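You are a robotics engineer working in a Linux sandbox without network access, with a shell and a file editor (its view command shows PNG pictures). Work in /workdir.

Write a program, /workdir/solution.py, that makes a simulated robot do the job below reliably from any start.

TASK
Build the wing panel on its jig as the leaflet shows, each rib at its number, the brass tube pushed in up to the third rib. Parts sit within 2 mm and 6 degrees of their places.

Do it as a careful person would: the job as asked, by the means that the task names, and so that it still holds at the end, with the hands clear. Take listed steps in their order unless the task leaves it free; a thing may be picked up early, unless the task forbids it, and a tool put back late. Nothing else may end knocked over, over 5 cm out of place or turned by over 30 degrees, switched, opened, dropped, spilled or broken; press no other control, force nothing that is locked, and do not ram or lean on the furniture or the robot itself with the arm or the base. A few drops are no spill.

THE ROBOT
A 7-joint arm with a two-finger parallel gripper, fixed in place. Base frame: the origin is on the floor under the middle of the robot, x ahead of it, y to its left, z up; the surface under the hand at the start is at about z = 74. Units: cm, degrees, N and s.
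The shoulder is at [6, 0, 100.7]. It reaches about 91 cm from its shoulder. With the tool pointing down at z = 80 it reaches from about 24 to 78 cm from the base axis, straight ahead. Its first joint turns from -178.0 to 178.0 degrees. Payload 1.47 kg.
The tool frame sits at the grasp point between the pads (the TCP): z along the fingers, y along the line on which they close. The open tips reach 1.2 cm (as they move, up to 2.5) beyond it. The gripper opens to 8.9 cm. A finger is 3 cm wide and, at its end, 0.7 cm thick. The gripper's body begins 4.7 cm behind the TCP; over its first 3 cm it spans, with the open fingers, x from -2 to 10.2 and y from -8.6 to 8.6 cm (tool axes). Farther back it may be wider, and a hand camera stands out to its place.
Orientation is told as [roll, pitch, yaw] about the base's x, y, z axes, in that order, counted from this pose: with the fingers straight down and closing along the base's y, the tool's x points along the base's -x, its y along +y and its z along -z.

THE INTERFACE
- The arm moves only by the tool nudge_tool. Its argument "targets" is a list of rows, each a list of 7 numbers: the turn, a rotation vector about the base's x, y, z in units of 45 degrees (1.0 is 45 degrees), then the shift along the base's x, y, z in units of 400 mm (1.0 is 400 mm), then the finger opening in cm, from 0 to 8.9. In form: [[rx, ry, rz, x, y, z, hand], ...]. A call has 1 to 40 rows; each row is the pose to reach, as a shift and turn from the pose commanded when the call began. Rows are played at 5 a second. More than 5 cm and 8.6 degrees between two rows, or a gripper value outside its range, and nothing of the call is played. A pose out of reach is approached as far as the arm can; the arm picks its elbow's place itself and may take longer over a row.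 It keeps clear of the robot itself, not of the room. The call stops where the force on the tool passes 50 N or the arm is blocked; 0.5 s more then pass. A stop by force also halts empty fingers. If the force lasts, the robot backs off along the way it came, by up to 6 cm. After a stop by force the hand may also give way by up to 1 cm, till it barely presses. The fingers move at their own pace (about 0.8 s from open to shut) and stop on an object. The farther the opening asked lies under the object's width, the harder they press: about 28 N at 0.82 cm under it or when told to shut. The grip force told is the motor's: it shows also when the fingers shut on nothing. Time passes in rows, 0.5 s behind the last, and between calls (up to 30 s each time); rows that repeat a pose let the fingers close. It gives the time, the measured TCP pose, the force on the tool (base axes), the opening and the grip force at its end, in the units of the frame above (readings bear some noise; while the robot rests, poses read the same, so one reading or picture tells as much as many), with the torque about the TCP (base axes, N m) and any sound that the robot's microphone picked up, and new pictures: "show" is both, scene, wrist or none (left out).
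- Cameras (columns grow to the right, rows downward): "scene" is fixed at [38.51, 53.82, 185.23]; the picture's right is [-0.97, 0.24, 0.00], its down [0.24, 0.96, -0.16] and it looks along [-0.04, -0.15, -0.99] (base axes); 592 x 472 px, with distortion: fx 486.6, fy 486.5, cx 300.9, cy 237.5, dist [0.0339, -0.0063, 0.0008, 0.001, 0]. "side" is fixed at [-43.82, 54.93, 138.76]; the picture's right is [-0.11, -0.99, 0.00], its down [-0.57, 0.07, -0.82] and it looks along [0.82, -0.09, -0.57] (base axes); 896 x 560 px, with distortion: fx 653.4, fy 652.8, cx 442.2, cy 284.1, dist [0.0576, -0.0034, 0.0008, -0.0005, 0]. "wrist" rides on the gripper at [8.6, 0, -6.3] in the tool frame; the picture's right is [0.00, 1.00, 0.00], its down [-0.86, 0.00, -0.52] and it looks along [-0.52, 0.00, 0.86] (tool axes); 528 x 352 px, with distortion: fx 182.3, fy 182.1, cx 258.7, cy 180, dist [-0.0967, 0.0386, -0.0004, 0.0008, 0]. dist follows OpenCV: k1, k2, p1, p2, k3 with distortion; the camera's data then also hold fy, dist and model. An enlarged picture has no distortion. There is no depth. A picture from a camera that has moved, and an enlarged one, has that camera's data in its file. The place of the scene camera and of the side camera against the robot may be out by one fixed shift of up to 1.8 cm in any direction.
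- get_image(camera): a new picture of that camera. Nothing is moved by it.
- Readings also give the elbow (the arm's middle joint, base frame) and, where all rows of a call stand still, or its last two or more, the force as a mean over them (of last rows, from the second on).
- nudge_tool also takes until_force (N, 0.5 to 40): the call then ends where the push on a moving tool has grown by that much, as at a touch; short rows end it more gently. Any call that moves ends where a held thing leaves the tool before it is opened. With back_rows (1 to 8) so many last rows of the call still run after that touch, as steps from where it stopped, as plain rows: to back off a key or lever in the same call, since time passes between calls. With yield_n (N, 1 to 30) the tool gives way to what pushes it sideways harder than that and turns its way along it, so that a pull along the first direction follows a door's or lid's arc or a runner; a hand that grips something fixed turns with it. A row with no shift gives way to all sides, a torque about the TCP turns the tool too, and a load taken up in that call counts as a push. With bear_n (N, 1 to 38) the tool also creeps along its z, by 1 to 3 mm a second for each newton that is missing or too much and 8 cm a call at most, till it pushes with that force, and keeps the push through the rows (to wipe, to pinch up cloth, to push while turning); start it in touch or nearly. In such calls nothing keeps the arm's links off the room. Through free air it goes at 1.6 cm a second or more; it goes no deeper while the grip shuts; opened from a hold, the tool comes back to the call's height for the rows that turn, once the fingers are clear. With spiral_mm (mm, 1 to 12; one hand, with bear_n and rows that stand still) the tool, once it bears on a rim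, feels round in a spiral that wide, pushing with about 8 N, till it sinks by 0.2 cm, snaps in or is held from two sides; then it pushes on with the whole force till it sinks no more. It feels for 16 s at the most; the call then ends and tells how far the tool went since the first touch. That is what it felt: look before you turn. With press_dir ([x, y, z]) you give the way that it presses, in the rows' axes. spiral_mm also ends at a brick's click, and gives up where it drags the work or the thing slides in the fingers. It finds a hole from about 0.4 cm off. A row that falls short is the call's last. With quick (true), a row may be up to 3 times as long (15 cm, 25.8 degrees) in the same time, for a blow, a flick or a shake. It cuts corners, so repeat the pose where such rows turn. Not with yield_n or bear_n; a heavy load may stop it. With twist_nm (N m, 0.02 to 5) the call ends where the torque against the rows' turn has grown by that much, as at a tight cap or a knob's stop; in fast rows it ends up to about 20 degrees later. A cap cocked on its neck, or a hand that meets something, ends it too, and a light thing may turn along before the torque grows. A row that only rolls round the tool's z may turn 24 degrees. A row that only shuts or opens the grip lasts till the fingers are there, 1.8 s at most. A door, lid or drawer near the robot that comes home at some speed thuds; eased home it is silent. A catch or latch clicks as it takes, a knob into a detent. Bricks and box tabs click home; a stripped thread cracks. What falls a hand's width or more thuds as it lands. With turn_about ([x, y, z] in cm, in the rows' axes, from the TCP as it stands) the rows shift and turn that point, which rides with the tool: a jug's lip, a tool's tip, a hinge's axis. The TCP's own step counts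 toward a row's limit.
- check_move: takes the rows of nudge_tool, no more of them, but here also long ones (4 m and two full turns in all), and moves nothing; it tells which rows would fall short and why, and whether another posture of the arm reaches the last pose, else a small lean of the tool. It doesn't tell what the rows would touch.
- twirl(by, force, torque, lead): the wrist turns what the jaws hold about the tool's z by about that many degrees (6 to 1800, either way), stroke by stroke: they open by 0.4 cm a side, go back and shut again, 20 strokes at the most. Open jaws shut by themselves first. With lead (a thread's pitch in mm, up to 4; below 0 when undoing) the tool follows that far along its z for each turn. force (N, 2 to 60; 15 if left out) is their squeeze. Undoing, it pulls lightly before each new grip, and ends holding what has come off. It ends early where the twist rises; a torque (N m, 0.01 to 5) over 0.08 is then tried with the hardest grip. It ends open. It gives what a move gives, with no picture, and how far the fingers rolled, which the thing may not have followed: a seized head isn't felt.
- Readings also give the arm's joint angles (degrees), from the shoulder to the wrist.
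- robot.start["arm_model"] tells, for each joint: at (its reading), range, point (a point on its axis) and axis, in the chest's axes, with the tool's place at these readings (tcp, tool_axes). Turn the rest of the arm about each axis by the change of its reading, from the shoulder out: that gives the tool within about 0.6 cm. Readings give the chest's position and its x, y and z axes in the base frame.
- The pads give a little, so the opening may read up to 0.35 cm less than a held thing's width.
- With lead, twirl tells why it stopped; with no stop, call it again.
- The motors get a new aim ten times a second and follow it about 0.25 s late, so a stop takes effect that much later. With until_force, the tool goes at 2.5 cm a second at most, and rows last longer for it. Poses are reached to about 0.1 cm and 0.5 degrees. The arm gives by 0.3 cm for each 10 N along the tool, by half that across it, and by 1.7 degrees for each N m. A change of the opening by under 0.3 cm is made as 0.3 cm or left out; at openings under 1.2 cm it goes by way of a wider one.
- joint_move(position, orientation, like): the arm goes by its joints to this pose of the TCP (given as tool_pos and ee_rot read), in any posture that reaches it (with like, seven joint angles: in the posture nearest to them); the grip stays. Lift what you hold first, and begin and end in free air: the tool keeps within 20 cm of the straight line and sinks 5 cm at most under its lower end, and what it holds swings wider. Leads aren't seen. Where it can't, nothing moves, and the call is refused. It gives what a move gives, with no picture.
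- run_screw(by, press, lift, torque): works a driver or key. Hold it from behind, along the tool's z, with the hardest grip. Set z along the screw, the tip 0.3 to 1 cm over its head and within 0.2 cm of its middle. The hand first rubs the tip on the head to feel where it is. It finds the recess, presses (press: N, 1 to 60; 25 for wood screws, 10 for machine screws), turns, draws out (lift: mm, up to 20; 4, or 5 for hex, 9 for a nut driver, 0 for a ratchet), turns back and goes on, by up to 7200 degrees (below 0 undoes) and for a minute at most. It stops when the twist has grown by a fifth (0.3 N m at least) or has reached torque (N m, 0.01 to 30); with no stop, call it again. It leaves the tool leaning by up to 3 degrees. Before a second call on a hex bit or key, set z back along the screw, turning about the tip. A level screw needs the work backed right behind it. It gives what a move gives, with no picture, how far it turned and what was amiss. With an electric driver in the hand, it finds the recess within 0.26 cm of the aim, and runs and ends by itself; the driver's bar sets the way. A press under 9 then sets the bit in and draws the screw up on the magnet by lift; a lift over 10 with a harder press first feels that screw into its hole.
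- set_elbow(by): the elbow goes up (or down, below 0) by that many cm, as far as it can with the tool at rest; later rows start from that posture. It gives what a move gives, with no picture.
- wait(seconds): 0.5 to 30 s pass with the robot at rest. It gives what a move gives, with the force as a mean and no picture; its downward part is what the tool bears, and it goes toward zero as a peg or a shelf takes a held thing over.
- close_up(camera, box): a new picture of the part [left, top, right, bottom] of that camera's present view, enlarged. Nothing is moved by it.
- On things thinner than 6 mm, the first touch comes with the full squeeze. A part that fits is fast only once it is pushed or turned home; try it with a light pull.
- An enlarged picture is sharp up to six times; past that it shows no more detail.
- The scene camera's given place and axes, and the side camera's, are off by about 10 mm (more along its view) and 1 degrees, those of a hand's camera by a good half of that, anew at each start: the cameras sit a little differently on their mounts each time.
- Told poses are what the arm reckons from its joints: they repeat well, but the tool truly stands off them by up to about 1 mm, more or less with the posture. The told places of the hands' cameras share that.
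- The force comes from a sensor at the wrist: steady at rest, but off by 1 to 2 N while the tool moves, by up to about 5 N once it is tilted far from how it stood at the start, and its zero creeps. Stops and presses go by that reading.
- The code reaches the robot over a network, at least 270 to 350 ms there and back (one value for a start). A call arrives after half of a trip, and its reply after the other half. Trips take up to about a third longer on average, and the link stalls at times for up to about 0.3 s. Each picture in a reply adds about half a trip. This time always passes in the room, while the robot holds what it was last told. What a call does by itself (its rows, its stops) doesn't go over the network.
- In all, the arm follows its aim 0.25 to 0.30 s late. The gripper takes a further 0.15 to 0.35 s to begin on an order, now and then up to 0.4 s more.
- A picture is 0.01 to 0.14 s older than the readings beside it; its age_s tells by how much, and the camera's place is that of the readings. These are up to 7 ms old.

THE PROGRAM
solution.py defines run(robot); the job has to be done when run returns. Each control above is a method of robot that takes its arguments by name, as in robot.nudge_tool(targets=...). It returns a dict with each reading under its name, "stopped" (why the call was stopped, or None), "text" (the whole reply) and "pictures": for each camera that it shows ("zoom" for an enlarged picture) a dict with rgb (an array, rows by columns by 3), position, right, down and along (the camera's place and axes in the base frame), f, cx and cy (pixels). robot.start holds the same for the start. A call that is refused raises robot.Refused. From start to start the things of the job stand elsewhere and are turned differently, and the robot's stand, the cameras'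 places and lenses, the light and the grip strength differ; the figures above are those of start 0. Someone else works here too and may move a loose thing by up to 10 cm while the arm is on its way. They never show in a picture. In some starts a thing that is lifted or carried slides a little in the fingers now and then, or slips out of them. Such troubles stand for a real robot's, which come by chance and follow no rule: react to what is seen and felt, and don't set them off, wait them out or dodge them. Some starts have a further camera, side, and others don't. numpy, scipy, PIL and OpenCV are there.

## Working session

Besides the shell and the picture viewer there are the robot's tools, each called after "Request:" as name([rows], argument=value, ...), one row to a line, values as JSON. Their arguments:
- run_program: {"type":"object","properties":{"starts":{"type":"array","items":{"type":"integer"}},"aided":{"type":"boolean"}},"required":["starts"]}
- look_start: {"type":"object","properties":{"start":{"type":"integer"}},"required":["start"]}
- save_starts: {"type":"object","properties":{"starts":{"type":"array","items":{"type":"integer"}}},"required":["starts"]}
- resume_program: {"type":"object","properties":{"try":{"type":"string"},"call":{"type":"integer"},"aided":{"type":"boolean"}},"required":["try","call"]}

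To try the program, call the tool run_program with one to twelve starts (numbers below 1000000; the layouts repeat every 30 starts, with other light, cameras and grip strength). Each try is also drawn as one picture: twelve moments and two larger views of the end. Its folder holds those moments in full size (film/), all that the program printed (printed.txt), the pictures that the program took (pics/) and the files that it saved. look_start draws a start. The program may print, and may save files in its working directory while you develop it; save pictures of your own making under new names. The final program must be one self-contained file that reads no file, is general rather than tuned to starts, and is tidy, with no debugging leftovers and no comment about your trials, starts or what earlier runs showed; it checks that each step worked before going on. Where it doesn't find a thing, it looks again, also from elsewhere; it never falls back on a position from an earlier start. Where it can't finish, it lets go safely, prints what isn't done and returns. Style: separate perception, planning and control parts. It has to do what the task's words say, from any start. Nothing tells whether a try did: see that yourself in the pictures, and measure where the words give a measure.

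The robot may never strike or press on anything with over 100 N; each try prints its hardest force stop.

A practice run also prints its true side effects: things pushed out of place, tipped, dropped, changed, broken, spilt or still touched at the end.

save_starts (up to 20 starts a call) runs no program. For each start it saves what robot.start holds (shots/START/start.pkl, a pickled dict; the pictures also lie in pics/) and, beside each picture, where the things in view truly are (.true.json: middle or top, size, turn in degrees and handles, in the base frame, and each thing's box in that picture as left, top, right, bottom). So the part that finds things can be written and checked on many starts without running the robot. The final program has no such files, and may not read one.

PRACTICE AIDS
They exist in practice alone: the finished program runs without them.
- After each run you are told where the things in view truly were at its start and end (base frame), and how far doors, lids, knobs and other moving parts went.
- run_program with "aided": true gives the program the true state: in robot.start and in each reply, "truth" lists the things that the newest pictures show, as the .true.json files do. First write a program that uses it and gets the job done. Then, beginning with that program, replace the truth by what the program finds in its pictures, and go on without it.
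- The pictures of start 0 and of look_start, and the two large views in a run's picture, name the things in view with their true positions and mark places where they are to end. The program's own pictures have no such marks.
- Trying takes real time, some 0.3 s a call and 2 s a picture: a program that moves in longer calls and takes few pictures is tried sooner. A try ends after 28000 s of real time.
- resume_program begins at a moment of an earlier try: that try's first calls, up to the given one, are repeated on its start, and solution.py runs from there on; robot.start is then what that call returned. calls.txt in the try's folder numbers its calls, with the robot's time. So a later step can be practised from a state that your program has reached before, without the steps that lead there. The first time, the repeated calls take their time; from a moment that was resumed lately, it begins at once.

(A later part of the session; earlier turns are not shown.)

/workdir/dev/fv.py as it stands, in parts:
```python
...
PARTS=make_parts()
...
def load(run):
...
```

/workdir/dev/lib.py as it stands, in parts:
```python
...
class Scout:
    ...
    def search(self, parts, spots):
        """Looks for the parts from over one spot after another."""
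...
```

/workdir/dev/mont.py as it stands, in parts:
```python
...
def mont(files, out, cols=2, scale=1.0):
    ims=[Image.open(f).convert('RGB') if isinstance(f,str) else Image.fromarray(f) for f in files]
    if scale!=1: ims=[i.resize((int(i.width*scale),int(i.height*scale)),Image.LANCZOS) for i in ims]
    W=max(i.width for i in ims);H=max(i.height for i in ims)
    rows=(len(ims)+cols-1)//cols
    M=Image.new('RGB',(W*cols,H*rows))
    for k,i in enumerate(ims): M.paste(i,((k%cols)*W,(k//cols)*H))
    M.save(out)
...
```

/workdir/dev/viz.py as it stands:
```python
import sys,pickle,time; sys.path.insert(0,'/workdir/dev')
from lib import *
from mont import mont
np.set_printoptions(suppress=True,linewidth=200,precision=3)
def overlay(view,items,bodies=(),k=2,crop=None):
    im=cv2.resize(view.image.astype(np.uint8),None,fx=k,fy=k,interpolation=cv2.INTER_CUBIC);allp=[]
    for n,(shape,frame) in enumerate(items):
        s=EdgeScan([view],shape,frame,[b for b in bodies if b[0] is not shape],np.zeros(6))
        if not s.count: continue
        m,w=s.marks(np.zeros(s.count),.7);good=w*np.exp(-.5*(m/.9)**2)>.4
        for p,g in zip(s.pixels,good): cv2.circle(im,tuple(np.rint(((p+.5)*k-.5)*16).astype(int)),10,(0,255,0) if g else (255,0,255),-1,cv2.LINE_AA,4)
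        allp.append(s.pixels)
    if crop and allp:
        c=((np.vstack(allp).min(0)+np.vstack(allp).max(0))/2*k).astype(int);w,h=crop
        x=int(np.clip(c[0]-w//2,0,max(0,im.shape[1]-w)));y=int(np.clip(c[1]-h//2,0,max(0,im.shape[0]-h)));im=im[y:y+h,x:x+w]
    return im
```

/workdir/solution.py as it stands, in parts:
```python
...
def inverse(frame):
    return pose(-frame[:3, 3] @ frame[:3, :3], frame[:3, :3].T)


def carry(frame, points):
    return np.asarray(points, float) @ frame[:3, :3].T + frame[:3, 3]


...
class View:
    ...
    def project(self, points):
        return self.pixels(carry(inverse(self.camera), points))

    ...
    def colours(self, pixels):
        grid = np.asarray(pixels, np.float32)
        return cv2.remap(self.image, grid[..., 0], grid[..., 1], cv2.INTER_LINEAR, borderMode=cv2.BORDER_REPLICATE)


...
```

```bash
cd /workdir; grep -v -e jig_offset -e ' pick ' -e 'move TOUCH' runs/013_start0/debug.txt | cut -c1-170 | sed -n '12,200p' | awk '/TRUTH|PRINT|!!|MOVE|inspect|best|move ok/' | sed 's/  */ /g' | cut -c1-150
```

```text
[46] MOVE lower spar seat from [ 0. -12.1 1.4 0. 0. 0. ] grip [-0. -0. 1.7] hd -180 tilt [-0. 0. 0.] op 1.9
[64] TRUTH in hand [0.05 0.04 0.02] tilt 0 yaw -45.0 ft [82.7, 83.3]
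[80] fit#16 inspect lower spar d [ 0.13 -0.08 0.01 -0. -0.02 0.03] m 0.73 1008
[81] MOVE rib W1 seat from [30.7 2. 0.6 -0.1 0.1 -0. ] grip [-0. 2.7 2.8] hd 90 tilt [-0. 0. 0.] op 1.6
[99] TRUTH in hand [ 0.07 0.23 -0.06] tilt 1 yaw -45.0 ft [82.1, 84.6]
[111] fit#22 inspect rib W1 d [ 0.02 0.05 0.04 -0.06 0.27 -0.07] m 0.81 714
[112] MOVE rib W2 seat from [-30.7 2. 0.6 -0.1 0. 0. ] grip [-0. 2.5 2.9] hd 90 tilt [5. 0. 0.] op 1.6
[130] TRUTH in hand [-0. 0.11 0.23] tilt 3 yaw -45.0 ft [81.9, 85.2]
[137] TRUTH in hand [0.01 0.1 0. ] tilt 3 yaw -45.0 ft [78.7, 81.8]
[144] TRUTH in hand [0.08 0.06 0.01] tilt 3 yaw -45.0 ft [78.5, 81.7]
[151] TRUTH in hand [-0. 0.07 0.06] tilt 3 yaw -45.0 ft [78.7, 81.8]
[158] TRUTH in hand [0.02 0.05 0.06] tilt 4 yaw -45.0 ft [78.5, 82.0]
[160] move ok at [-11.25 5.7 6.41] togo [-0.14 0.01 0.05] f [ 3.6 0.9 -1. ] w 0.32
[161] move ok at [-11.31 5.7 6.43] togo [-0.08 0.01 0.03] f [ 4.5 -0.4 -1.5] w 0.32
[163] move ok at [-11.28 5.77 6.32] togo [ 0.02 -0.01 0.24] f [ 5.2 -0.1 -1.7] w 0.32
[165] TRUTH in hand [0.08 0.04 0.07] tilt 4 yaw -45.0 ft [78.4, 81.9]
[166] move ok at [-11.26 5.83 6.42] togo [0.12 0.08 0.14] f [ 3.7 -0.6 -1.3] w 0.32
[172] TRUTH in hand [0.02 0.03 0.1 ] tilt 4 yaw -45.0 ft [78.8, 82.3]
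[179] TRUTH in hand [0.03 0.06 0.06] tilt 3 yaw -45.0 ft [78.7, 82.1]
[186] TRUTH in hand [0.09 0.03 0.02] tilt 3 yaw -45.0 ft [78.6, 82.0]
[193] TRUTH in hand [0.04 0.1 0.07] tilt 4 yaw -45.0 ft [79.0, 82.5]
[200] TRUTH in hand [0.06 0.07 0.01] tilt 4 yaw -45.0 ft [79.0, 82.5]
[207] TRUTH in hand [ 0.05 0.1 -0.02] tilt 3 yaw -45.0 ft [79.0, 82.3]
[214] TRUTH in hand [0.01 0.09 0.04] tilt 3 yaw -45.0 ft [79.3, 82.4]
[219] PRINT rib W2: it did not go in
[223] TRUTH in hand [0.07 0.07 0.02] tilt 3 yaw -45.0 ft [81.7, 84.9]
[230] TRUTH in hand [0.01 0.09 0.03] tilt 3 yaw -45.0 ft [76.5, 79.7]
[236] MOVE rib W2 seat from [30.7 2. 0.8 -0.8 0. -0. ] grip [-0. 2.7 2.8] hd 90 tilt [-1. 0. 0.] op 1.6
[254] TRUTH in hand [ 0.07 0.23 -0.21] tilt 1 yaw -45.0 ft [81.8, 84.4]
[261] TRUTH in hand [-0.02 -0.04 0.01] tilt 0 yaw -45.0 ft [79.4, 81.8]
[272] fit#46 inspect rib W2 d [ 0.01 -0.02 0.02 -0.08 0.28 -0.05] m 0.78 691
[273] MOVE rib W3 seat from [-41.1 2. 0.6 0. -0. -0. ] grip [-0. 1.6 3.2] hd 90 tilt [25. -0. 0.] op 1.6
[291] TRUTH in hand [ 0.03 0.21 -0.03] tilt 0 yaw -45.0 ft [82.1, 84.5]
[296] TRUTH in hand [0. 0.19 0.04] tilt 1 yaw -44.0 ft [79.1, 81.5]
[303] TRUTH in hand [0.02 0.18 0.07] tilt 1 yaw -45.0 ft [79.2, 81.7]
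[310] TRUTH in hand [0.01 0.17 0.04] tilt 0 yaw -44.0 ft [79.2, 81.7]
[322] fit#55 inspect rib W3 d [ 0.06 0.03 0.01 -0.12 0.33 -0.04] m 0.78 642
[323] MOVE rib W4 seat from [41.1 2. 0.6 -0.1 0. 0. ] grip [-0. 2.7 2.8] hd 90 tilt [-0. 0. 0.] op 1.6
[341] TRUTH in hand [0.05 0.2 0.04] tilt 0 yaw -45.0 ft [82.0, 84.5]
[348] TRUTH in hand [-0.01 0.21 0.02] tilt 0 yaw -45.0 ft [79.1, 81.5]
[353] TRUTH in hand [ 0.08 0.21 -0.06] tilt 1 yaw -45.0 ft [79.1, 81.7]
[365] fit#63 inspect rib W4 d [-0.01 -0.1 -0.01 -0.12 0.31 -0.05] m 0.78 646
[366] MOVE rib W5 seat from [-25.5 2. 0.6 -0. 0.1 0. ] grip [-0. 2.7 2.8] hd 90 tilt [-0. 0. 0.] op 1.6
[384] TRUTH in hand [0.04 0.28 0.04] tilt 0 yaw -45.0 ft [82.1, 84.5]
[394] fit#69 inspect rib W5 d [ 0.01 -0.08 0.01 -0.23 0.02 0.04] m 0.73 656
[395] MOVE rib W6 seat from [36. 2. 0.6 -0.1 0.1 0.1] grip [-0. 2.7 2.8] hd 90 tilt [-0. 0. 0.] op 1.6
[413] TRUTH in hand [-0.01 0.26 -0.06] tilt 0 yaw -45.0 ft [82.1, 84.5]
[425] fit#75 inspect rib W6 d [ 0.03 -0.09 0.02 -0.2 0.14 0.14] m 0.71 564
[426] MOVE rib W7 seat from [-35.9 2. 0.6 0. 0. -0. ] grip [-0. 1.8 3. ] hd 90 tilt [10. 0. 0.] op 1.6
[444] TRUTH in hand [0. 0.25 0.02] tilt 0 yaw -45.0 ft [82.1, 84.5]
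[454] fit#81 inspect rib W7 d [ 0.02 -0.01 0.01 -0.24 0.06 0.29] m 0.68 544
[454] fit#82 inspect rib W7 d [ 0.01 -0.01 -0.29 -0.2 0.16 0.29] m 0.68 543
[455] MOVE rib W8 seat from [25.6 2. 0.6 -0.1 0.1 0.1] grip [-0. 2.7 2.8] hd 90 tilt [-0. 0. 0.] op 1.6
[472] TRUTH in hand [ 0.05 0.25 -0.1 ] tilt 0 yaw -45.0 ft [82.1, 84.4]
[478] TRUTH in hand [ 0.02 -0.03 0.02] tilt 0 yaw -45.0 ft [79.2, 81.6]
[489] fit#89 inspect rib W8 d [-0.04 -0.03 0.02 -0.05 0.55 0.15] m 0.63 501
[489] fit#90 inspect rib W8 d [-0.04 -0.1 -0.28 0.09 0.3 0.02] m 0.62 494
[490] MOVE front stringer to [-4.2 -9. 1.4 0. 0. 0. ] from [ 0. -9. 1.4 -0. 0. -0. ] grip [-0. -0. 1.7] hd 180 tilt [-0. 0. 0.] op 1.8
[506] TRUTH in hand [0.09 0.02 0.02] tilt 0 yaw -45.0 ft [82.7, 83.2]
[512] MOVE servo mount seat from [ 17.4 -11.7 0.6 -0.1 0.1 18. ] grip [-0. -0. 2.5] hd -162 tilt [-0. 0. 0.] op 2.6
[529] TRUTH in hand [ 0.04 -0.01 -0.09] tilt 1 yaw 135.0 ft [82.0, 83.2]
[541] fit#98 inspect servo mount d [-0. -0.08 -0.01 -0.16 0.03 0.26] m 0.62 615
[541] fit#99 inspect servo mount d [-0. -0.08 -0.31 -0.17 0.03 0.26] m 0.62 615
[542] MOVE servo to [ 33. -10. 0.6 -69.3 69.3 -69.3] from [ 49.5 -2.9 -0.9 -75.9 61.1 -60.6] grip [-0. -2.4 0.1] hd 12 tilt [-1. 1. 0.] op 4.5
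[557] TRUTH in hand [-0.04 -0.05 0.31] tilt 92 yaw -135.0 ft [82.0, 83.3]
[563] MOVE servo to [ 33. -10. 1.7 -0. -0. -90. ] from [ 33. -10. 0.6 -69.1 69.4 -69. ] grip [ 0. -2.1 1.4] hd -180 tilt [ 0. 62. 0.] op 4.5
[578] TRUTH in hand [-0.01 0.01 0.05] tilt 0 yaw -135.0 ft [82.4, 85.2]
[584] MOVE servo seat from [ 33.1 -9.9 1.6 -0.1 -0.4 -90.1] grip [-0. -0. 2.8] hd 90 tilt [-0. -0. 0.] op 2.5
[601] TRUTH in hand [-0.04 0.03 -0.12] tilt 1 yaw -45.0 ft [82.0, 84.8]
[613] fit#109 inspect servo d [-0.07 -0.05 0.01 -0.35 -0.47 -0.19] m 0.57 664
[613] fit#110 inspect servo d [-0.07 -0.04 -0.29 -0.26 -0.34 -0.24] m 0.57 663
[614] MOVE rear stringer seat from [ 0. -5.9 1.4 -0. 0. 0. ] grip [ 4.5 -0. 1.7] hd -180 tilt [-0. 0. 0.] op 1.4
[630] TRUTH in hand [-0.13 0.02 0.05] tilt 0 yaw -45.0 ft [82.7, 83.2]
[648] fit#118 inspect rear stringer d [ 0.13 -0.11 0.01 0. 0.07 0.06] m 0.67 975
[648] fit#119 inspect rear stringer d [ 0.13 -0.11 -0.29 0. 0.07 0.06] m 0.68 975
[649] MOVE front stringer seat from [-4.3 -8.9 1.4 -0. 0. 0.3] grip [-0. -0. 1.7] hd -180 tilt [-0. 0. 0.] op 1.8
[667] TRUTH in hand [ 0.07 -0.01 -0.03] tilt 0 yaw -45.0 ft [82.7, 83.2]
[683] fit#127 inspect rear stringer d [ 0.06 -0.14 0.03 -0. -0.06 0. ] m 0.7 1004
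[683] fit#128 inspect rear stringer d [ 0.06 -0.14 -0.27 0. -0.07 -0. ] m 0.71 1004
[684] MOVE upper spar seat from [ 0. -15.2 1.4 -0. -0. 0. ] grip [ 4.5 -0. 1.7] hd -180 tilt [ 0. -0. 0.] op 1.9
[702] TRUTH in hand [ 0.01 -0.01 0.05] tilt 0 yaw -45.0 ft [82.7, 83.3]
[720] fit#136 inspect lower spar d [ 0.06 -0.11 -0.01 -0. 0.02 -0.12] m 0.73 1019
[721] MOVE joiner tube seat from [-32.1 -11. 1.4 0. 0. 0.1] grip [-6.2 -0. 2. ] hd -180 tilt [-0. 0. 0.] op 1.9
[738] TRUTH in hand [-0.06 -0.01 -0.01] tilt 15 yaw -45.0 ft [78.9, 79.6]
[755] fit#142 inspect joiner tube d [ 0.41 0.07 -0.32 -0. -0.83 -0.61] m 0.63 229
[755] fit#143 inspect joiner tube d [ 0.12 0.07 -0.63 -0. -0.8 -0.62] m 0.68 239
[755] PRINT joiner tube: no way was found to take hold of it
[761] fit#145 best joiner tube [-13.65 0.47 1.46 -0.89 -0.43 179.41] m 0.67 109 t 1.0
[761] PRINT joiner tube: no way was found to take hold of it
[767] fit#147 best joiner tube [-12.39 1.76 2.4 -1. -0.05 178.86] m 0.78 145 t 1.0
[767] PRINT joiner tube: no way was found to take hold of it
[773] fit#149 best joiner tube [-11.35 0.41 1.54 -0.86 -0.39 179.83] m 0.65 110 t 1.0
[773] PRINT joiner tube: no way was found to take hold of it
[773] PRINT Stopped the joiner tube could not be fitted
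[773] PRINT undone: ['joiner tube']
```

```bash
cd /workdir && grep -e '\] board' runs/013_start*/debug.txt; grep -A40 '== joiner' runs/013_start0/debug.txt | sed 's/  */ /g' | cut -c1-150 | head -22; grep -A12 -e '== rib W2' -e '== rib W4' runs/013_start0/debug.txt | sed 's/  */ /g' | cut -c1-150;  K=1.3 python3 dev/fv.py 013_start0 142
```

```text
runs/013_start0/debug.txt:[45] board [ 36.72  45.29  75.49   0.     0.   -45.03] mount [-0.05  0.49  0.5  -0.2   0.31 -0.14] shoulder [ 10.33 -53.73  25.21]
runs/013_start1/debug.txt:[45] board [ 40.26  41.75  75.42   0.     0.   -45.01] mount [ 0.15 -0.55  0.34  0.08 -0.15 -0.17] shoulder [  5.31 -53.74  25.28]
[720] == joiner tube clock 1170.2
[721] MOVE joiner tube seat from [-32.1 -11. 1.4 0. 0. 0.1] grip [-6.2 -0. 2. ] hd -180 tilt [-0. 0. 0.] op 1.9
[724] fit#137 pick joiner tube d [ 0.16 0.07 0. -0. 0.02 -0.04] m 0.73 186
[737] fit#138 jig_offset JIG d [ 0.03 0. 0.01 0. 0. -0.03] m 0.67 54
[738] fit#139 _mh joiner tube d [-0.03 0.02 -0.06 0. 0.75 -0.09] m 0.65 167
[738] TRUTH in hand [-0.06 -0.01 -0.01] tilt 15 yaw -45.0 ft [78.9, 79.6]
[747] move TOUCH at [-20.25 1.73 5.81] togo [ 0.3 -0.03 -0.06] f [-0.8 0.6 -0.6] w 0.0
[752] fit#140 jig_offset JIG d [-0.07 -0.02 0.01 0. 0. -0. ] m 0.82 531
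[755] fit#141 jig_offset JIG d [-0.08 0.08 0.02 0.01 -0. -0.01] m 0.74 670
[755] fit#142 inspect joiner tube d [ 0.41 0.07 -0.32 -0. -0.83 -0.61] m 0.63 229
[755] fit#143 inspect joiner tube d [ 0.12 0.07 -0.63 -0. -0.8 -0.62] m 0.68 239
[755] PRINT joiner tube: no way was found to take hold of it
[757] fit#144 blobs [-13. 1.2 2.3] L12.3 A11.1 b0.0;
[761] fit#145 best joiner tube [-13.65 0.47 1.46 -0.89 -0.43 179.41] m 0.67 109 t 1.0
[761] PRINT joiner tube: no way was found to take hold of it
[763] fit#146 blobs [-12.9 1.2 2.3] L12.1 A11.7 b0.0;
[767] fit#147 best joiner tube [-12.39 1.76 2.4 -1. -0.05 178.86] m 0.78 145 t 1.0
[767] PRINT joiner tube: no way was found to take hold of it
[769] fit#148 blobs [-12.7 1.2 2.3] L11.5 A10.8 b0.0;
[773] fit#149 best joiner tube [-11.35 0.41 1.54 -0.86 -0.39 179.83] m 0.65 110 t 1.0
[773] PRINT joiner tube: no way was found to take hold of it
[773] PRINT Stopped the joiner tube could not be fitted
[111] == rib W2 clock 216.4
[112] MOVE rib W2 seat from [-30.7 2. 0.6 -0.1 0. 0. ] grip [-0. 2.5 2.9] hd 90 tilt [5. 0. 0.] op 1.6
[116] fit#23 pick rib W2 d [ 0.06 -0.06 0.01 -0.01 -0.02 -0.01] m 0.77 393
[128] fit#24 jig_offset JIG d [-0.01 0.03 0.01 -0. 0. -0.01] m 0.81 865
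[130] fit#25 _mh rib W2 d [ 0.02 0.21 0. 2.43 0.02 -0.04] m 0.72 185
[130] TRUTH in hand [-0. 0.11 0.23] tilt 3 yaw -45.0 ft [81.9, 85.2]
[134] move TOUCH at [-11.23 5.72 5.77] togo [-0.03 -0.01 -1.25] f [0.6 0.5 0.5] w 0.29
[137] fit#26 _mh rib W2 d [ 0.02 0.07 -0.14 2.08 0.04 -0.06] m 0.71 184
[137] TRUTH in hand [0.01 0.1 0. ] tilt 3 yaw -45.0 ft [78.7, 81.8]
[141] move TOUCH at [-11.24 5.8 5.79] togo [-0.02 0.05 -1.27] f [0.7 0.1 1.4] w 0.29
[144] fit#27 _mh rib W2 d [ 0.02 0.09 -0.09 1.24 0.03 -0.04] m 0.69 184
[144] TRUTH in hand [0.08 0.06 0.01] tilt 3 yaw -45.0 ft [78.5, 81.7]
[148] move TOUCH at [-11.24 5.66 5.81] togo [-0.02 -0.08 -1.29] f [0.7 1.1 0.5] w 0.29
--
[322] == rib W4 clock 517.5
[323] MOVE rib W4 seat from [41.1 2. 0.6 -0.1 0. 0. ] grip [-0. 2.7 2.8] hd 90 tilt [-0. 0. 0.] op 1.6
[327] fit#56 pick rib W4 d [ 0.04 -0.06 0. -0.01 -0.01 -0.03] m 0.75 223
[339] fit#57 jig_offset JIG d [-0.02 0. -0. -0.01 -0. -0.01] m 0.78 929
[341] fit#58 _mh rib W4 d [ 0.01 0.17 -0.13 -1.09 0.01 -0.08] m 0.73 172
[341] TRUTH in hand [0.05 0.2 0.04] tilt 0 yaw -45.0 ft [82.0, 84.5]
[345] move TOUCH at [-2.25 6.08 5.81] togo [-0.03 -0.04 -1.42] f [ 0.4 -0.5 0.6] w 0.29
[348] fit#59 _mh rib W4 d [ 0.01 0.19 -0.04 0.09 0.02 -0.06] m 0.7 168
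[348] TRUTH in hand [-0.01 0.21 0.02] tilt 0 yaw -45.0 ft [79.1, 81.5]
[350] move TOUCH at [-2.31 6.18 5.96] togo [ 0.03 -0.02 -1.57] f [ 0.2 -0.2 0.4] w 0.29
[353] fit#60 _mh rib W4 d [ 0.01 0.18 -0.05 0.02 0.02 -0.05] m 0.7 168
[353] TRUTH in hand [ 0.08 0.21 -0.06] tilt 1 yaw -45.0 ft [79.1, 81.7]
[357] move TOUCH at [-2.27 5.92 5.4 ] togo [-0.01 -0.01 -1.01] f [1. 0.3 0.6] w 0.29
```

View /workdir/v/m.png

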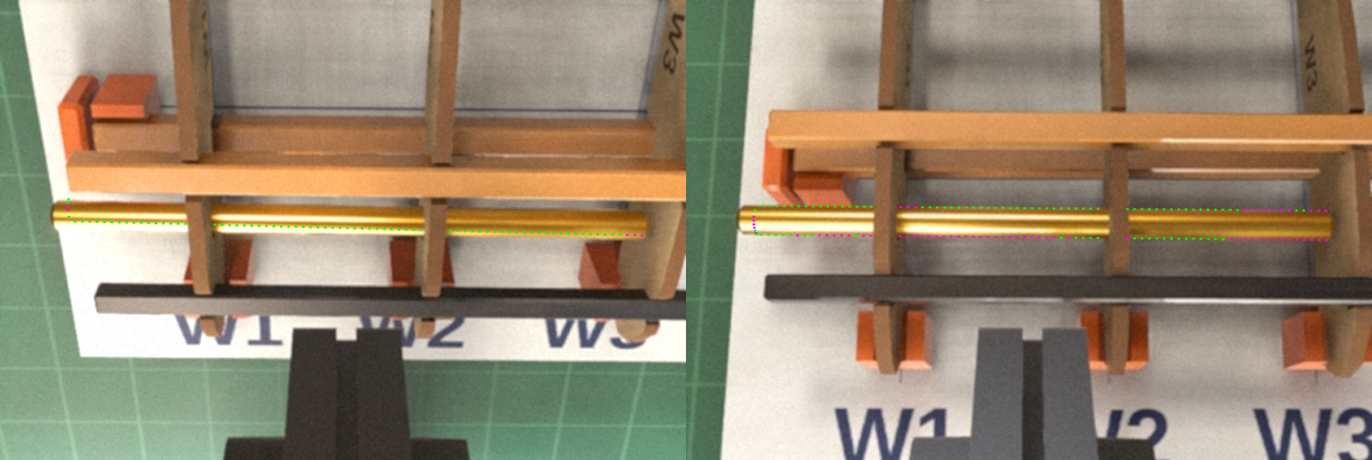

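View /workdir/runs/013_start0/film.png

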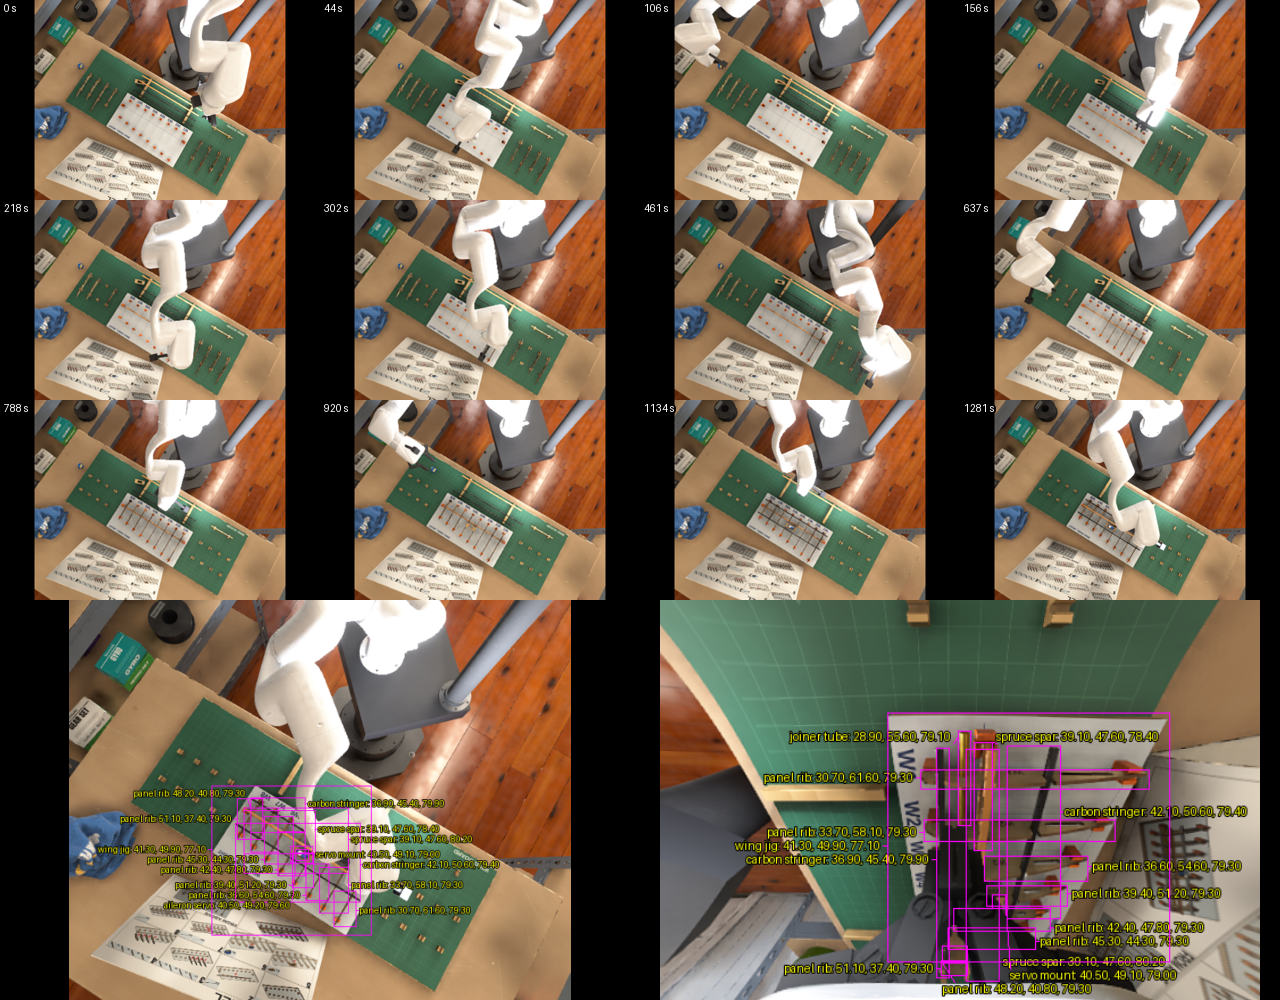

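```bash
cd /workdir && grep -v -e jig_offset -e ' pick ' -e 'move TOUCH' runs/013_start1/debug.txt | awk '/TRUTH|PRINT|!!|MOVE|inspect|best|move ok/' | sed 's/  */ /g' | cut -c1-140; ls runs/013_start0 runs/013_start0/film; ls runs/013_start0/pics | tail -5
```

```text
[39] fit#6 best servo mount [16.22 -6.99 0.6 -0.29 0.31 -0.15] m 0.83 478 t 2.6
[45] fit#8 best servo [ 47.33 -3.78 -0.07 0.95 -0.82 -94.55] m 0.69 849 t 3.9
[46] MOVE lower spar seat from [ 0.1 -12.1 1.5 -0. -0. 0. ] grip [-0. -0. 1.7] hd -180 tilt [-0. -0. 0.] op 1.9
[64] TRUTH in hand [0.01 0.06 0.16] tilt 1 yaw -45.0 ft [82.6, 83.4]
[84] fit#16 inspect lower spar d [ 0.05 -0.01 -0.05 -0. 0.06 -0. ] m 0.76 1016
[85] MOVE rib W1 seat from [30.7 2. 0.6 -0.2 0. 0.1] grip [-0. 2.7 2.8] hd 90 tilt [-0. 0. 0.] op 1.6
[101] TRUTH in hand [0.09 0.12 0.11] tilt 0 yaw -45.0 ft [82.1, 84.5]
[113] fit#22 inspect rib W1 d [ 0.02 0.03 0.07 -0.3 0.12 -0.01] m 0.81 773
[114] MOVE rib W2 seat from [-30.7 2. 0.6 -0.2 0. 0. ] grip [-0. 2.7 2.8] hd 90 tilt [-0. 0. 0.] op 1.6
[130] TRUTH in hand [0.17 0.07 0.12] tilt 0 yaw -45.0 ft [82.1, 84.5]
[141] fit#28 inspect rib W2 d [ 0.01 0.01 0.04 -0.27 0.15 -0.02] m 0.8 747
[142] MOVE rib W3 seat from [-41.1 2.1 0.6 -0.1 0. 0. ] grip [-0. 2. 3.1] hd 90 tilt [15. 0. 0.] op 1.6
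[160] TRUTH in hand [0.23 0.03 0.09] tilt 0 yaw -45.0 ft [82.1, 84.5]
[170] fit#34 inspect rib W3 d [ 0.01 0.05 0.03 -0.28 0.14 -0.15] m 0.82 700
[171] MOVE rib W4 seat from [41.1 2. 0.6 -0.2 0. 0.1] grip [-0. 2.7 2.8] hd 90 tilt [-0. 0. 0.] op 1.6
[189] TRUTH in hand [0.07 0.05 0.08] tilt 0 yaw -45.0 ft [82.1, 84.5]
[201] fit#40 inspect rib W4 d [ 0.02 -0.03 0.02 -0.2 0.17 0.06] m 0.72 717
[202] MOVE rib W5 seat from [-25.5 2. 0.6 -0.1 0. 0.1] grip [-0. 2.7 2.8] hd 90 tilt [-0. 0. 0.] op 1.6
[220] TRUTH in hand [0.14 0.08 0.09] tilt 0 yaw -45.0 ft [82.1, 84.5]
[232] fit#46 inspect rib W5 d [ 0.01 0. 0.02 -0.24 0.15 -0.09] m 0.7 701
[233] MOVE rib W6 seat from [35.9 2. 0.6 -0.2 0. 0.1] grip [-0. 2.7 2.8] hd 90 tilt [-0. 0. 0.] op 1.6
[251] TRUTH in hand [0.1 0.08 0.09] tilt 0 yaw -45.0 ft [82.1, 84.5]
[262] fit#52 inspect rib W6 d [-0. -0. 0.04 -0.18 0.15 -0.01] m 0.69 614
[262] fit#53 inspect rib W6 d [-0. -0. -0.26 -0.18 0.17 -0.01] m 0.69 614
[263] MOVE rib W7 seat from [-35.9 2.1 0.6 -0.1 0. 0.1] grip [-0. 2.5 2.9] hd 90 tilt [5. 0. 0.] op 1.6
[281] TRUTH in hand [ 0.17 -0.02 0.16] tilt 0 yaw -45.0 ft [82.1, 84.6]
[292] fit#59 inspect rib W7 d [ 0.01 -0.1 0.02 -0.33 0.05 0.11] m 0.69 576
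[292] fit#60 inspect rib W7 d [ 0.01 -0.1 -0.28 -0.23 0.17 0.15] m 0.69 575
[293] MOVE rib W8 seat from [25.5 2. 0.6 -0.1 0. 0.1] grip [-0. 2.7 2.8] hd 90 tilt [-0. 0. 0.] op 1.6
[311] TRUTH in hand [0.13 0.1 0.01] tilt 0 yaw -45.0 ft [82.0, 84.5]
[322] fit#66 inspect rib W8 d [ 0.02 -0.06 0.04 -0.23 -0.04 -0.23] m 0.64 547
[322] fit#67 inspect rib W8 d [ 0.02 -0.06 -0.26 -0.1 0.09 -0.17] m 0.65 547
[323] MOVE rear stringer to [ -4.2 -10.9 1.4 0. 0. 0. ] from [ 0.1 -5.9 1.4 0. 0. 0. ] grip [-0. -0. 1.7] hd -180 tilt [-0. 0. 0.] op 1.4
[340] TRUTH in hand [0.01 0.13 0.14] tilt 0 yaw -45.0 ft [82.7, 83.2]
[344] MOVE front stringer to [ -4.2 -13. 1.4 0. 0. 0. ] from [ 0.1 -9. 1.4 -0. 0. 0. ] grip [-0. -0. 1.7] hd -180 tilt [-0. 0. 0.] op 1.1
[356] PRINT servo mount: the fingers met something
[358] MOVE front stringer to [ -4.2 -13. 1.4 0. 0. 0. ] from [-0. -9. 1.4 0. 0.1 -0. ] grip [0. 0. 1.7] hd 0 tilt [0. 0. 0.] op 1.1
[371] PRINT servo mount: the fingers met something
[372] !! would fall short: row 16, 17 (row 16: the arm would meet the robot's body; short by 1.3 cm and 79.0 degrees; another posture of the
[374] !! would fall short: row 16, 17 (row 16: the arm would meet the robot's body; short by 1.3 cm and 79.0 degrees; another posture of the
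[375] !! would fall short: row 16, 17 (row 16: the arm would meet the robot's body; short by 1.2 cm and 72.0 degrees; another posture of the
[376] !! would fall short: row 16, 17 (row 16: the arm would meet the robot's body; short by 1.4 cm and 87.0 degrees; another posture of the
[378] MOVE front stringer to [ -4.2 -13. 1.4 0. 0. 0. ] from [-0.1 -8.8 1.4 -0. 0.2 -1.1] grip [4.5 0. 1.7] hd -1 tilt [-0. 0. 0.] op 1.4
[388] PRINT servo mount: the fingers met something
[389] !! would fall short: row 14, 15, 16, 17, 18 (row 14: the arm would meet the robot's body; short by 0.1 cm and 73.0 degrees; another po
[391] !! would fall short: row 14, 15, 16, 17, 18 (row 14: the arm would meet the robot's body; short by 0.1 cm and 73.0 degrees; another po
[392] !! would fall short: row 14, 15, 16, 17, 18 (row 14: the arm would meet the robot's body; short by 0.0 cm and 65.0 degrees; another po
[393] !! would fall short: row 14, 15, 16, 17, 18 (row 14: the arm would meet the robot's body; short by 0.2 cm and 79.0 degrees; another po
[396] MOVE front stringer to [ -4.2 -13. 1.4 0. 0. 0. ] from [-0.1 -8.8 1.4 -0. 0.2 -1.2] grip [-4.5 0. 1.7] hd -1 tilt [-0. 0. 0.] op 1.4
[408] PRINT servo mount: the fingers met something
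[408] PRINT Stopped the servo mount could not be fitted
[408] PRINT undone: ['servo mount', 'servo', 'rear stringer', 'front stringer', 'upper spar', 'joiner tube']
runs/013_start0:
calls.txt
cp_0.pkl
cp_1.pkl
cp_10.pkl
cp_11.pkl
cp_12.pkl
cp_13.pkl
cp_14.pkl
cp_2.pkl
cp_3.pkl
cp_4.pkl
cp_5.pkl
cp_6.pkl
cp_7.pkl
cp_8.pkl
cp_9.pkl
cp_cal.pkl
cp_end.pkl
cp_t235.pkl
cp_t755.pkl
cp_t761.pkl
cp_t767.pkl
cp_t773.pkl
cps.txt
debug.txt
film
film.png
fits.pkl
pics
printed.txt
solution.py
views

runs/013_start0/film:
00_0s.png
01_44s.png
02_106s.png
03_156s.png
04_218s.png
05_302s.png
06_461s.png
07_637s.png
08_788s.png
09_920s.png
10_1134s.png
11_1281s.png
828_zoom.png
830_zoom.json
830_zoom.png
832_zoom.json
832_zoom.png
```

```bash
cd /workdir && cat > dev/t6.py <<'E'
import sys; sys.path.insert(0,'/workdir/dev')
from fv import *
get=load('013_start0'); ims=[]
f=get(142)
for v in f['views']:
    ims.append(overlay(v,[(f['shape'],f['guess']),(PARTS[1].shape,PARTS[1].seat),(PARTS[2].shape,PARTS[2].seat),(PARTS[13].shape,PARTS[13].seat)],f['bodies'],3)[300:760])
mont(ims,'v/m.png',1)
E
python3 dev/t6.py
```

```text
(no output)
```

View /workdir/v/m.png

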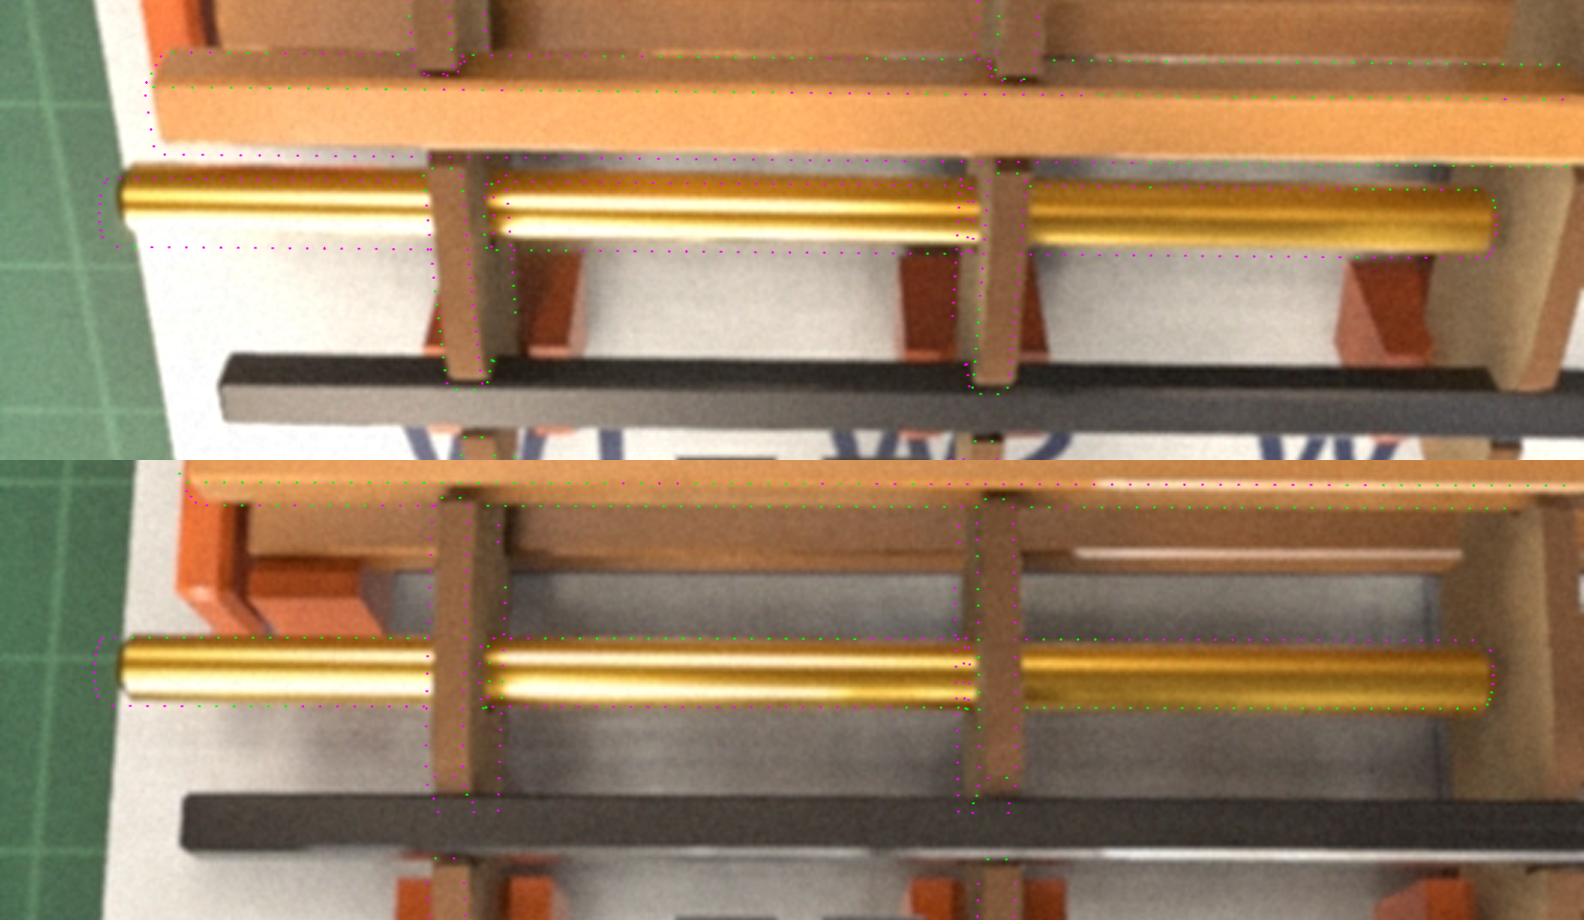

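```bash
cd /workdir && tail -25 runs/011_start4/solution.py; cat > dev/t6.py <<'E'
import sys; sys.path.insert(0,'/workdir/dev')
from fv import *
ims=[]
for r,n in (('013_start0',22),('013_start0',46),('013_start1',22),('013_start1',28)):
    f=load(r)(n)
    for v in f['views']:
      for side in (.15,-.15):
        if (carry(inverse(f['pose']),v.camera[:3,3])[0]>0)!=(side>0): continue
        y,z=np.meshgrid(np.arange(-4.8,.9,.0125),np.arange(2.6,-.2,-.0125))
        P=carry(f['pose'],np.dstack([np.full_like(y,side),y,z]))
        im=v.colours(v.project(P)).astype(np.uint8).copy()
        for yy in (-1.6,): cv2.line(im,(int((yy+4.8)/.0125),0),(int((yy+4.8)/.0125),300),(255,0,0),1)
        for zz in (0,1.15,2.4): cv2.line(im,(0,int((2.6-zz)/.0125)),(600,int((2.6-zz)/.0125)),(255,0,0),1)
        ims.append(im)
mont(ims,'v/m.png',2)
E
python3 dev/t6.py
```

```text
        if d['held'] is not None: job.held, job.hold = job.parts[d['held']], d['hold']
    return job
def show_state(job):
    dbg('board', step_of(job.arm.board), 'mount', step_of(inverse(job.eye.told_mount) @ job.eye.mount))
    for p in job.parts: dbg('   ', p.name, None if p.pose is None else step_of(p.pose))
def run(robot):
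    job = make_job(robot, '010_start4/cp_13'); arm = job.arm
    try:
        part = job.parts[-1]
        grasp = job.planner.best_grasp(part, seating_grasps(part), shift(x=-1.2) @ part.seat)
        job.pick(part, grasp); hold = job.hold
        before = shift(x=station(0) - station(2) - 0.6)
        goal = before @ part.seat @ inverse(job.hold)
        job.travel(goal); arm.settle(goal)
        jig = job.measure_hold(); job.hold = hold
        checkpoint(job, 'tube')
        goal = jig @ part.seat @ inverse(job.hold)
        arm.settle(before @ goal)
        tip = carry(arm.tool @ job.hold, (6, 0, 0))
        v = job.eye.close(tip); fit_shape([v], job.parts[1].shape, job.parts[1].seat, (.05, .1, .1, .1, .1, .1), [(part.shape, arm.tool @ job.hold)])
        arm.follow([shift(x=-1.2) @ goal], 0.15, guard=4)
        v = job.eye.close(tip); fit_shape([v], job.parts[1].shape, job.parts[1].seat, (.05, .1, .1, .1, .1, .1), [(part.shape, arm.tool @ job.hold)])
        robot.get_image(camera='wrist')
    finally:
        checkpoint(job, 'end')
```

View /workdir/v/m.png

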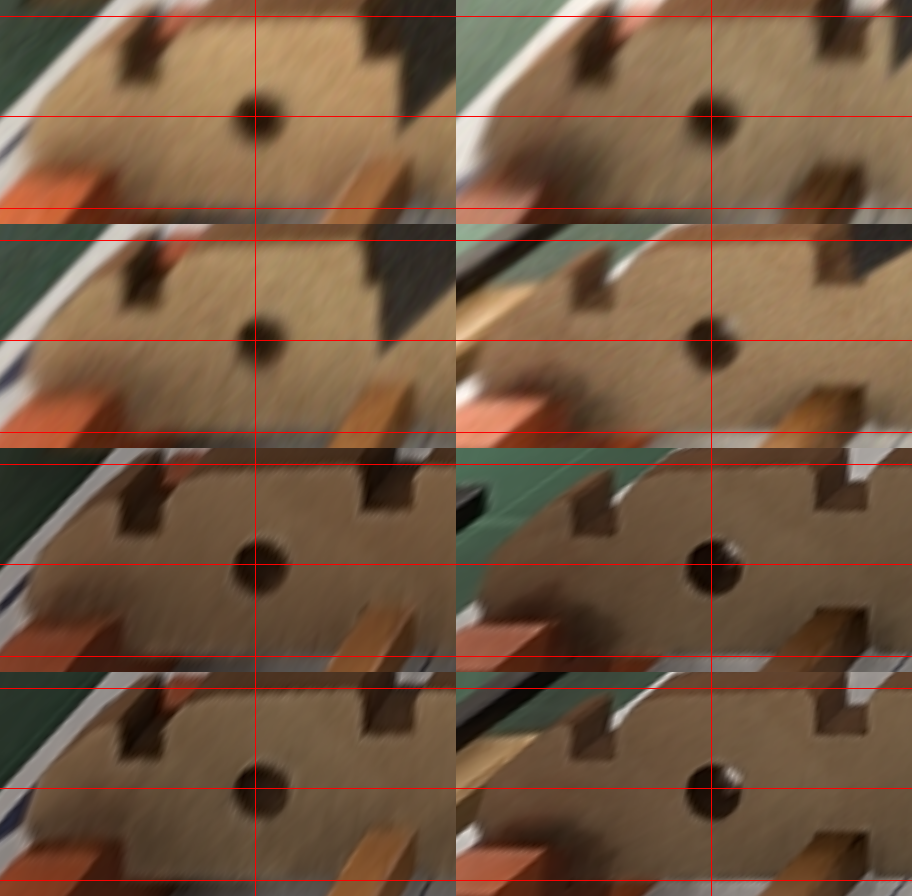

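```bash
cd /workdir && grep -A16 'MOVE rear stringer to' runs/013_start1/debug.txt | sed 's/  */ /g' | cut -c1-150; cat > dev/t6.py <<'E'
import sys; sys.path.insert(0,'/workdir/dev')
from fv import *
ims=[]
f=load('013_start0')(55)
for v in f['views']: ims.append(v.image.astype(np.uint8))
g=load('013_start1')
import re
n=[int(re.search(r'fit#(\d+)',l).group(1)) for l in open('runs/013_start1/debug.txt') if 'pick rear' in l][1]
f=g(n)
for v in f['views']: ims.append(overlay(v,[(f['shape'],f['pose'])],f['bodies'],1))
mont(ims,'v/m.png',2,1.3)
E
python3 dev/t6.py
```

```text
[323] MOVE rear stringer to [ -4.2 -10.9 1.4 0. 0. 0. ] from [ 0.1 -5.9 1.4 0. 0. 0. ] grip [-0. -0. 1.7] hd -180 tilt [-0. 0. 0.] op 1.4
[327] fit#68 pick rear stringer d [-0. 0.02 0. 0. 0.02 -0. ] m 0.8 355
[340] fit#69 _mh rear stringer d [ 0.06 0.11 0.09 -0.03 -0.69 0.24] m 0.68 238
[340] TRUTH in hand [0.01 0.13 0.14] tilt 0 yaw -45.0 ft [82.7, 83.2]
[342] move TOUCH at [ -4.18 -10.9 3.11] togo [-0.05 -0.01 -0.93] f [ 0.2 0.6 -0.2] w 0.48
[344] MOVE front stringer to [ -4.2 -13. 1.4 0. 0. 0. ] from [ 0.1 -9. 1.4 -0. 0. 0. ] grip [-0. -0. 1.7] hd -180 tilt [-0. 0. 0.] op 1.1
[349] fit#70 pick rear stringer d [-0.06 0.02 -0.01 0. 0.07 -0.05] m 0.48 355
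[355] move TOUCH at [ 0.04 -8.91 3.48] togo [-0.04 -0.05 -0.36] f [0.2 0.5 0.2] w 1.08
[356] PRINT servo mount: the fingers met something
[358] MOVE front stringer to [ -4.2 -13. 1.4 0. 0. 0. ] from [-0. -9. 1.4 0. 0.1 -0. ] grip [0. 0. 1.7] hd 0 tilt [0. 0. 0.] op 1.1
[364] fit#71 pick rear stringer d [-0.08 0.14 0.01 -0. 0.09 -1.05] m 0.77 360
[370] move TOUCH at [-0.06 -8.77 3.44] togo [-0.01 -0.05 -0.31] f [ 0.2 0.8 -0.1] w 1.08
[371] PRINT servo mount: the fingers met something
[372] !! would fall short: row 16, 17 (row 16: the arm would meet the robot's body; short by 1.3 cm and 79.0 degrees; another posture of the arm reach
[374] !! would fall short: row 16, 17 (row 16: the arm would meet the robot's body; short by 1.3 cm and 79.0 degrees; another posture of the arm reach
[375] !! would fall short: row 16, 17 (row 16: the arm would meet the robot's body; short by 1.2 cm and 72.0 degrees; another posture of the arm reach
[376] !! would fall short: row 16, 17 (row 16: the arm would meet the robot's body; short by 1.4 cm and 87.0 degrees; another posture of the arm reach
```

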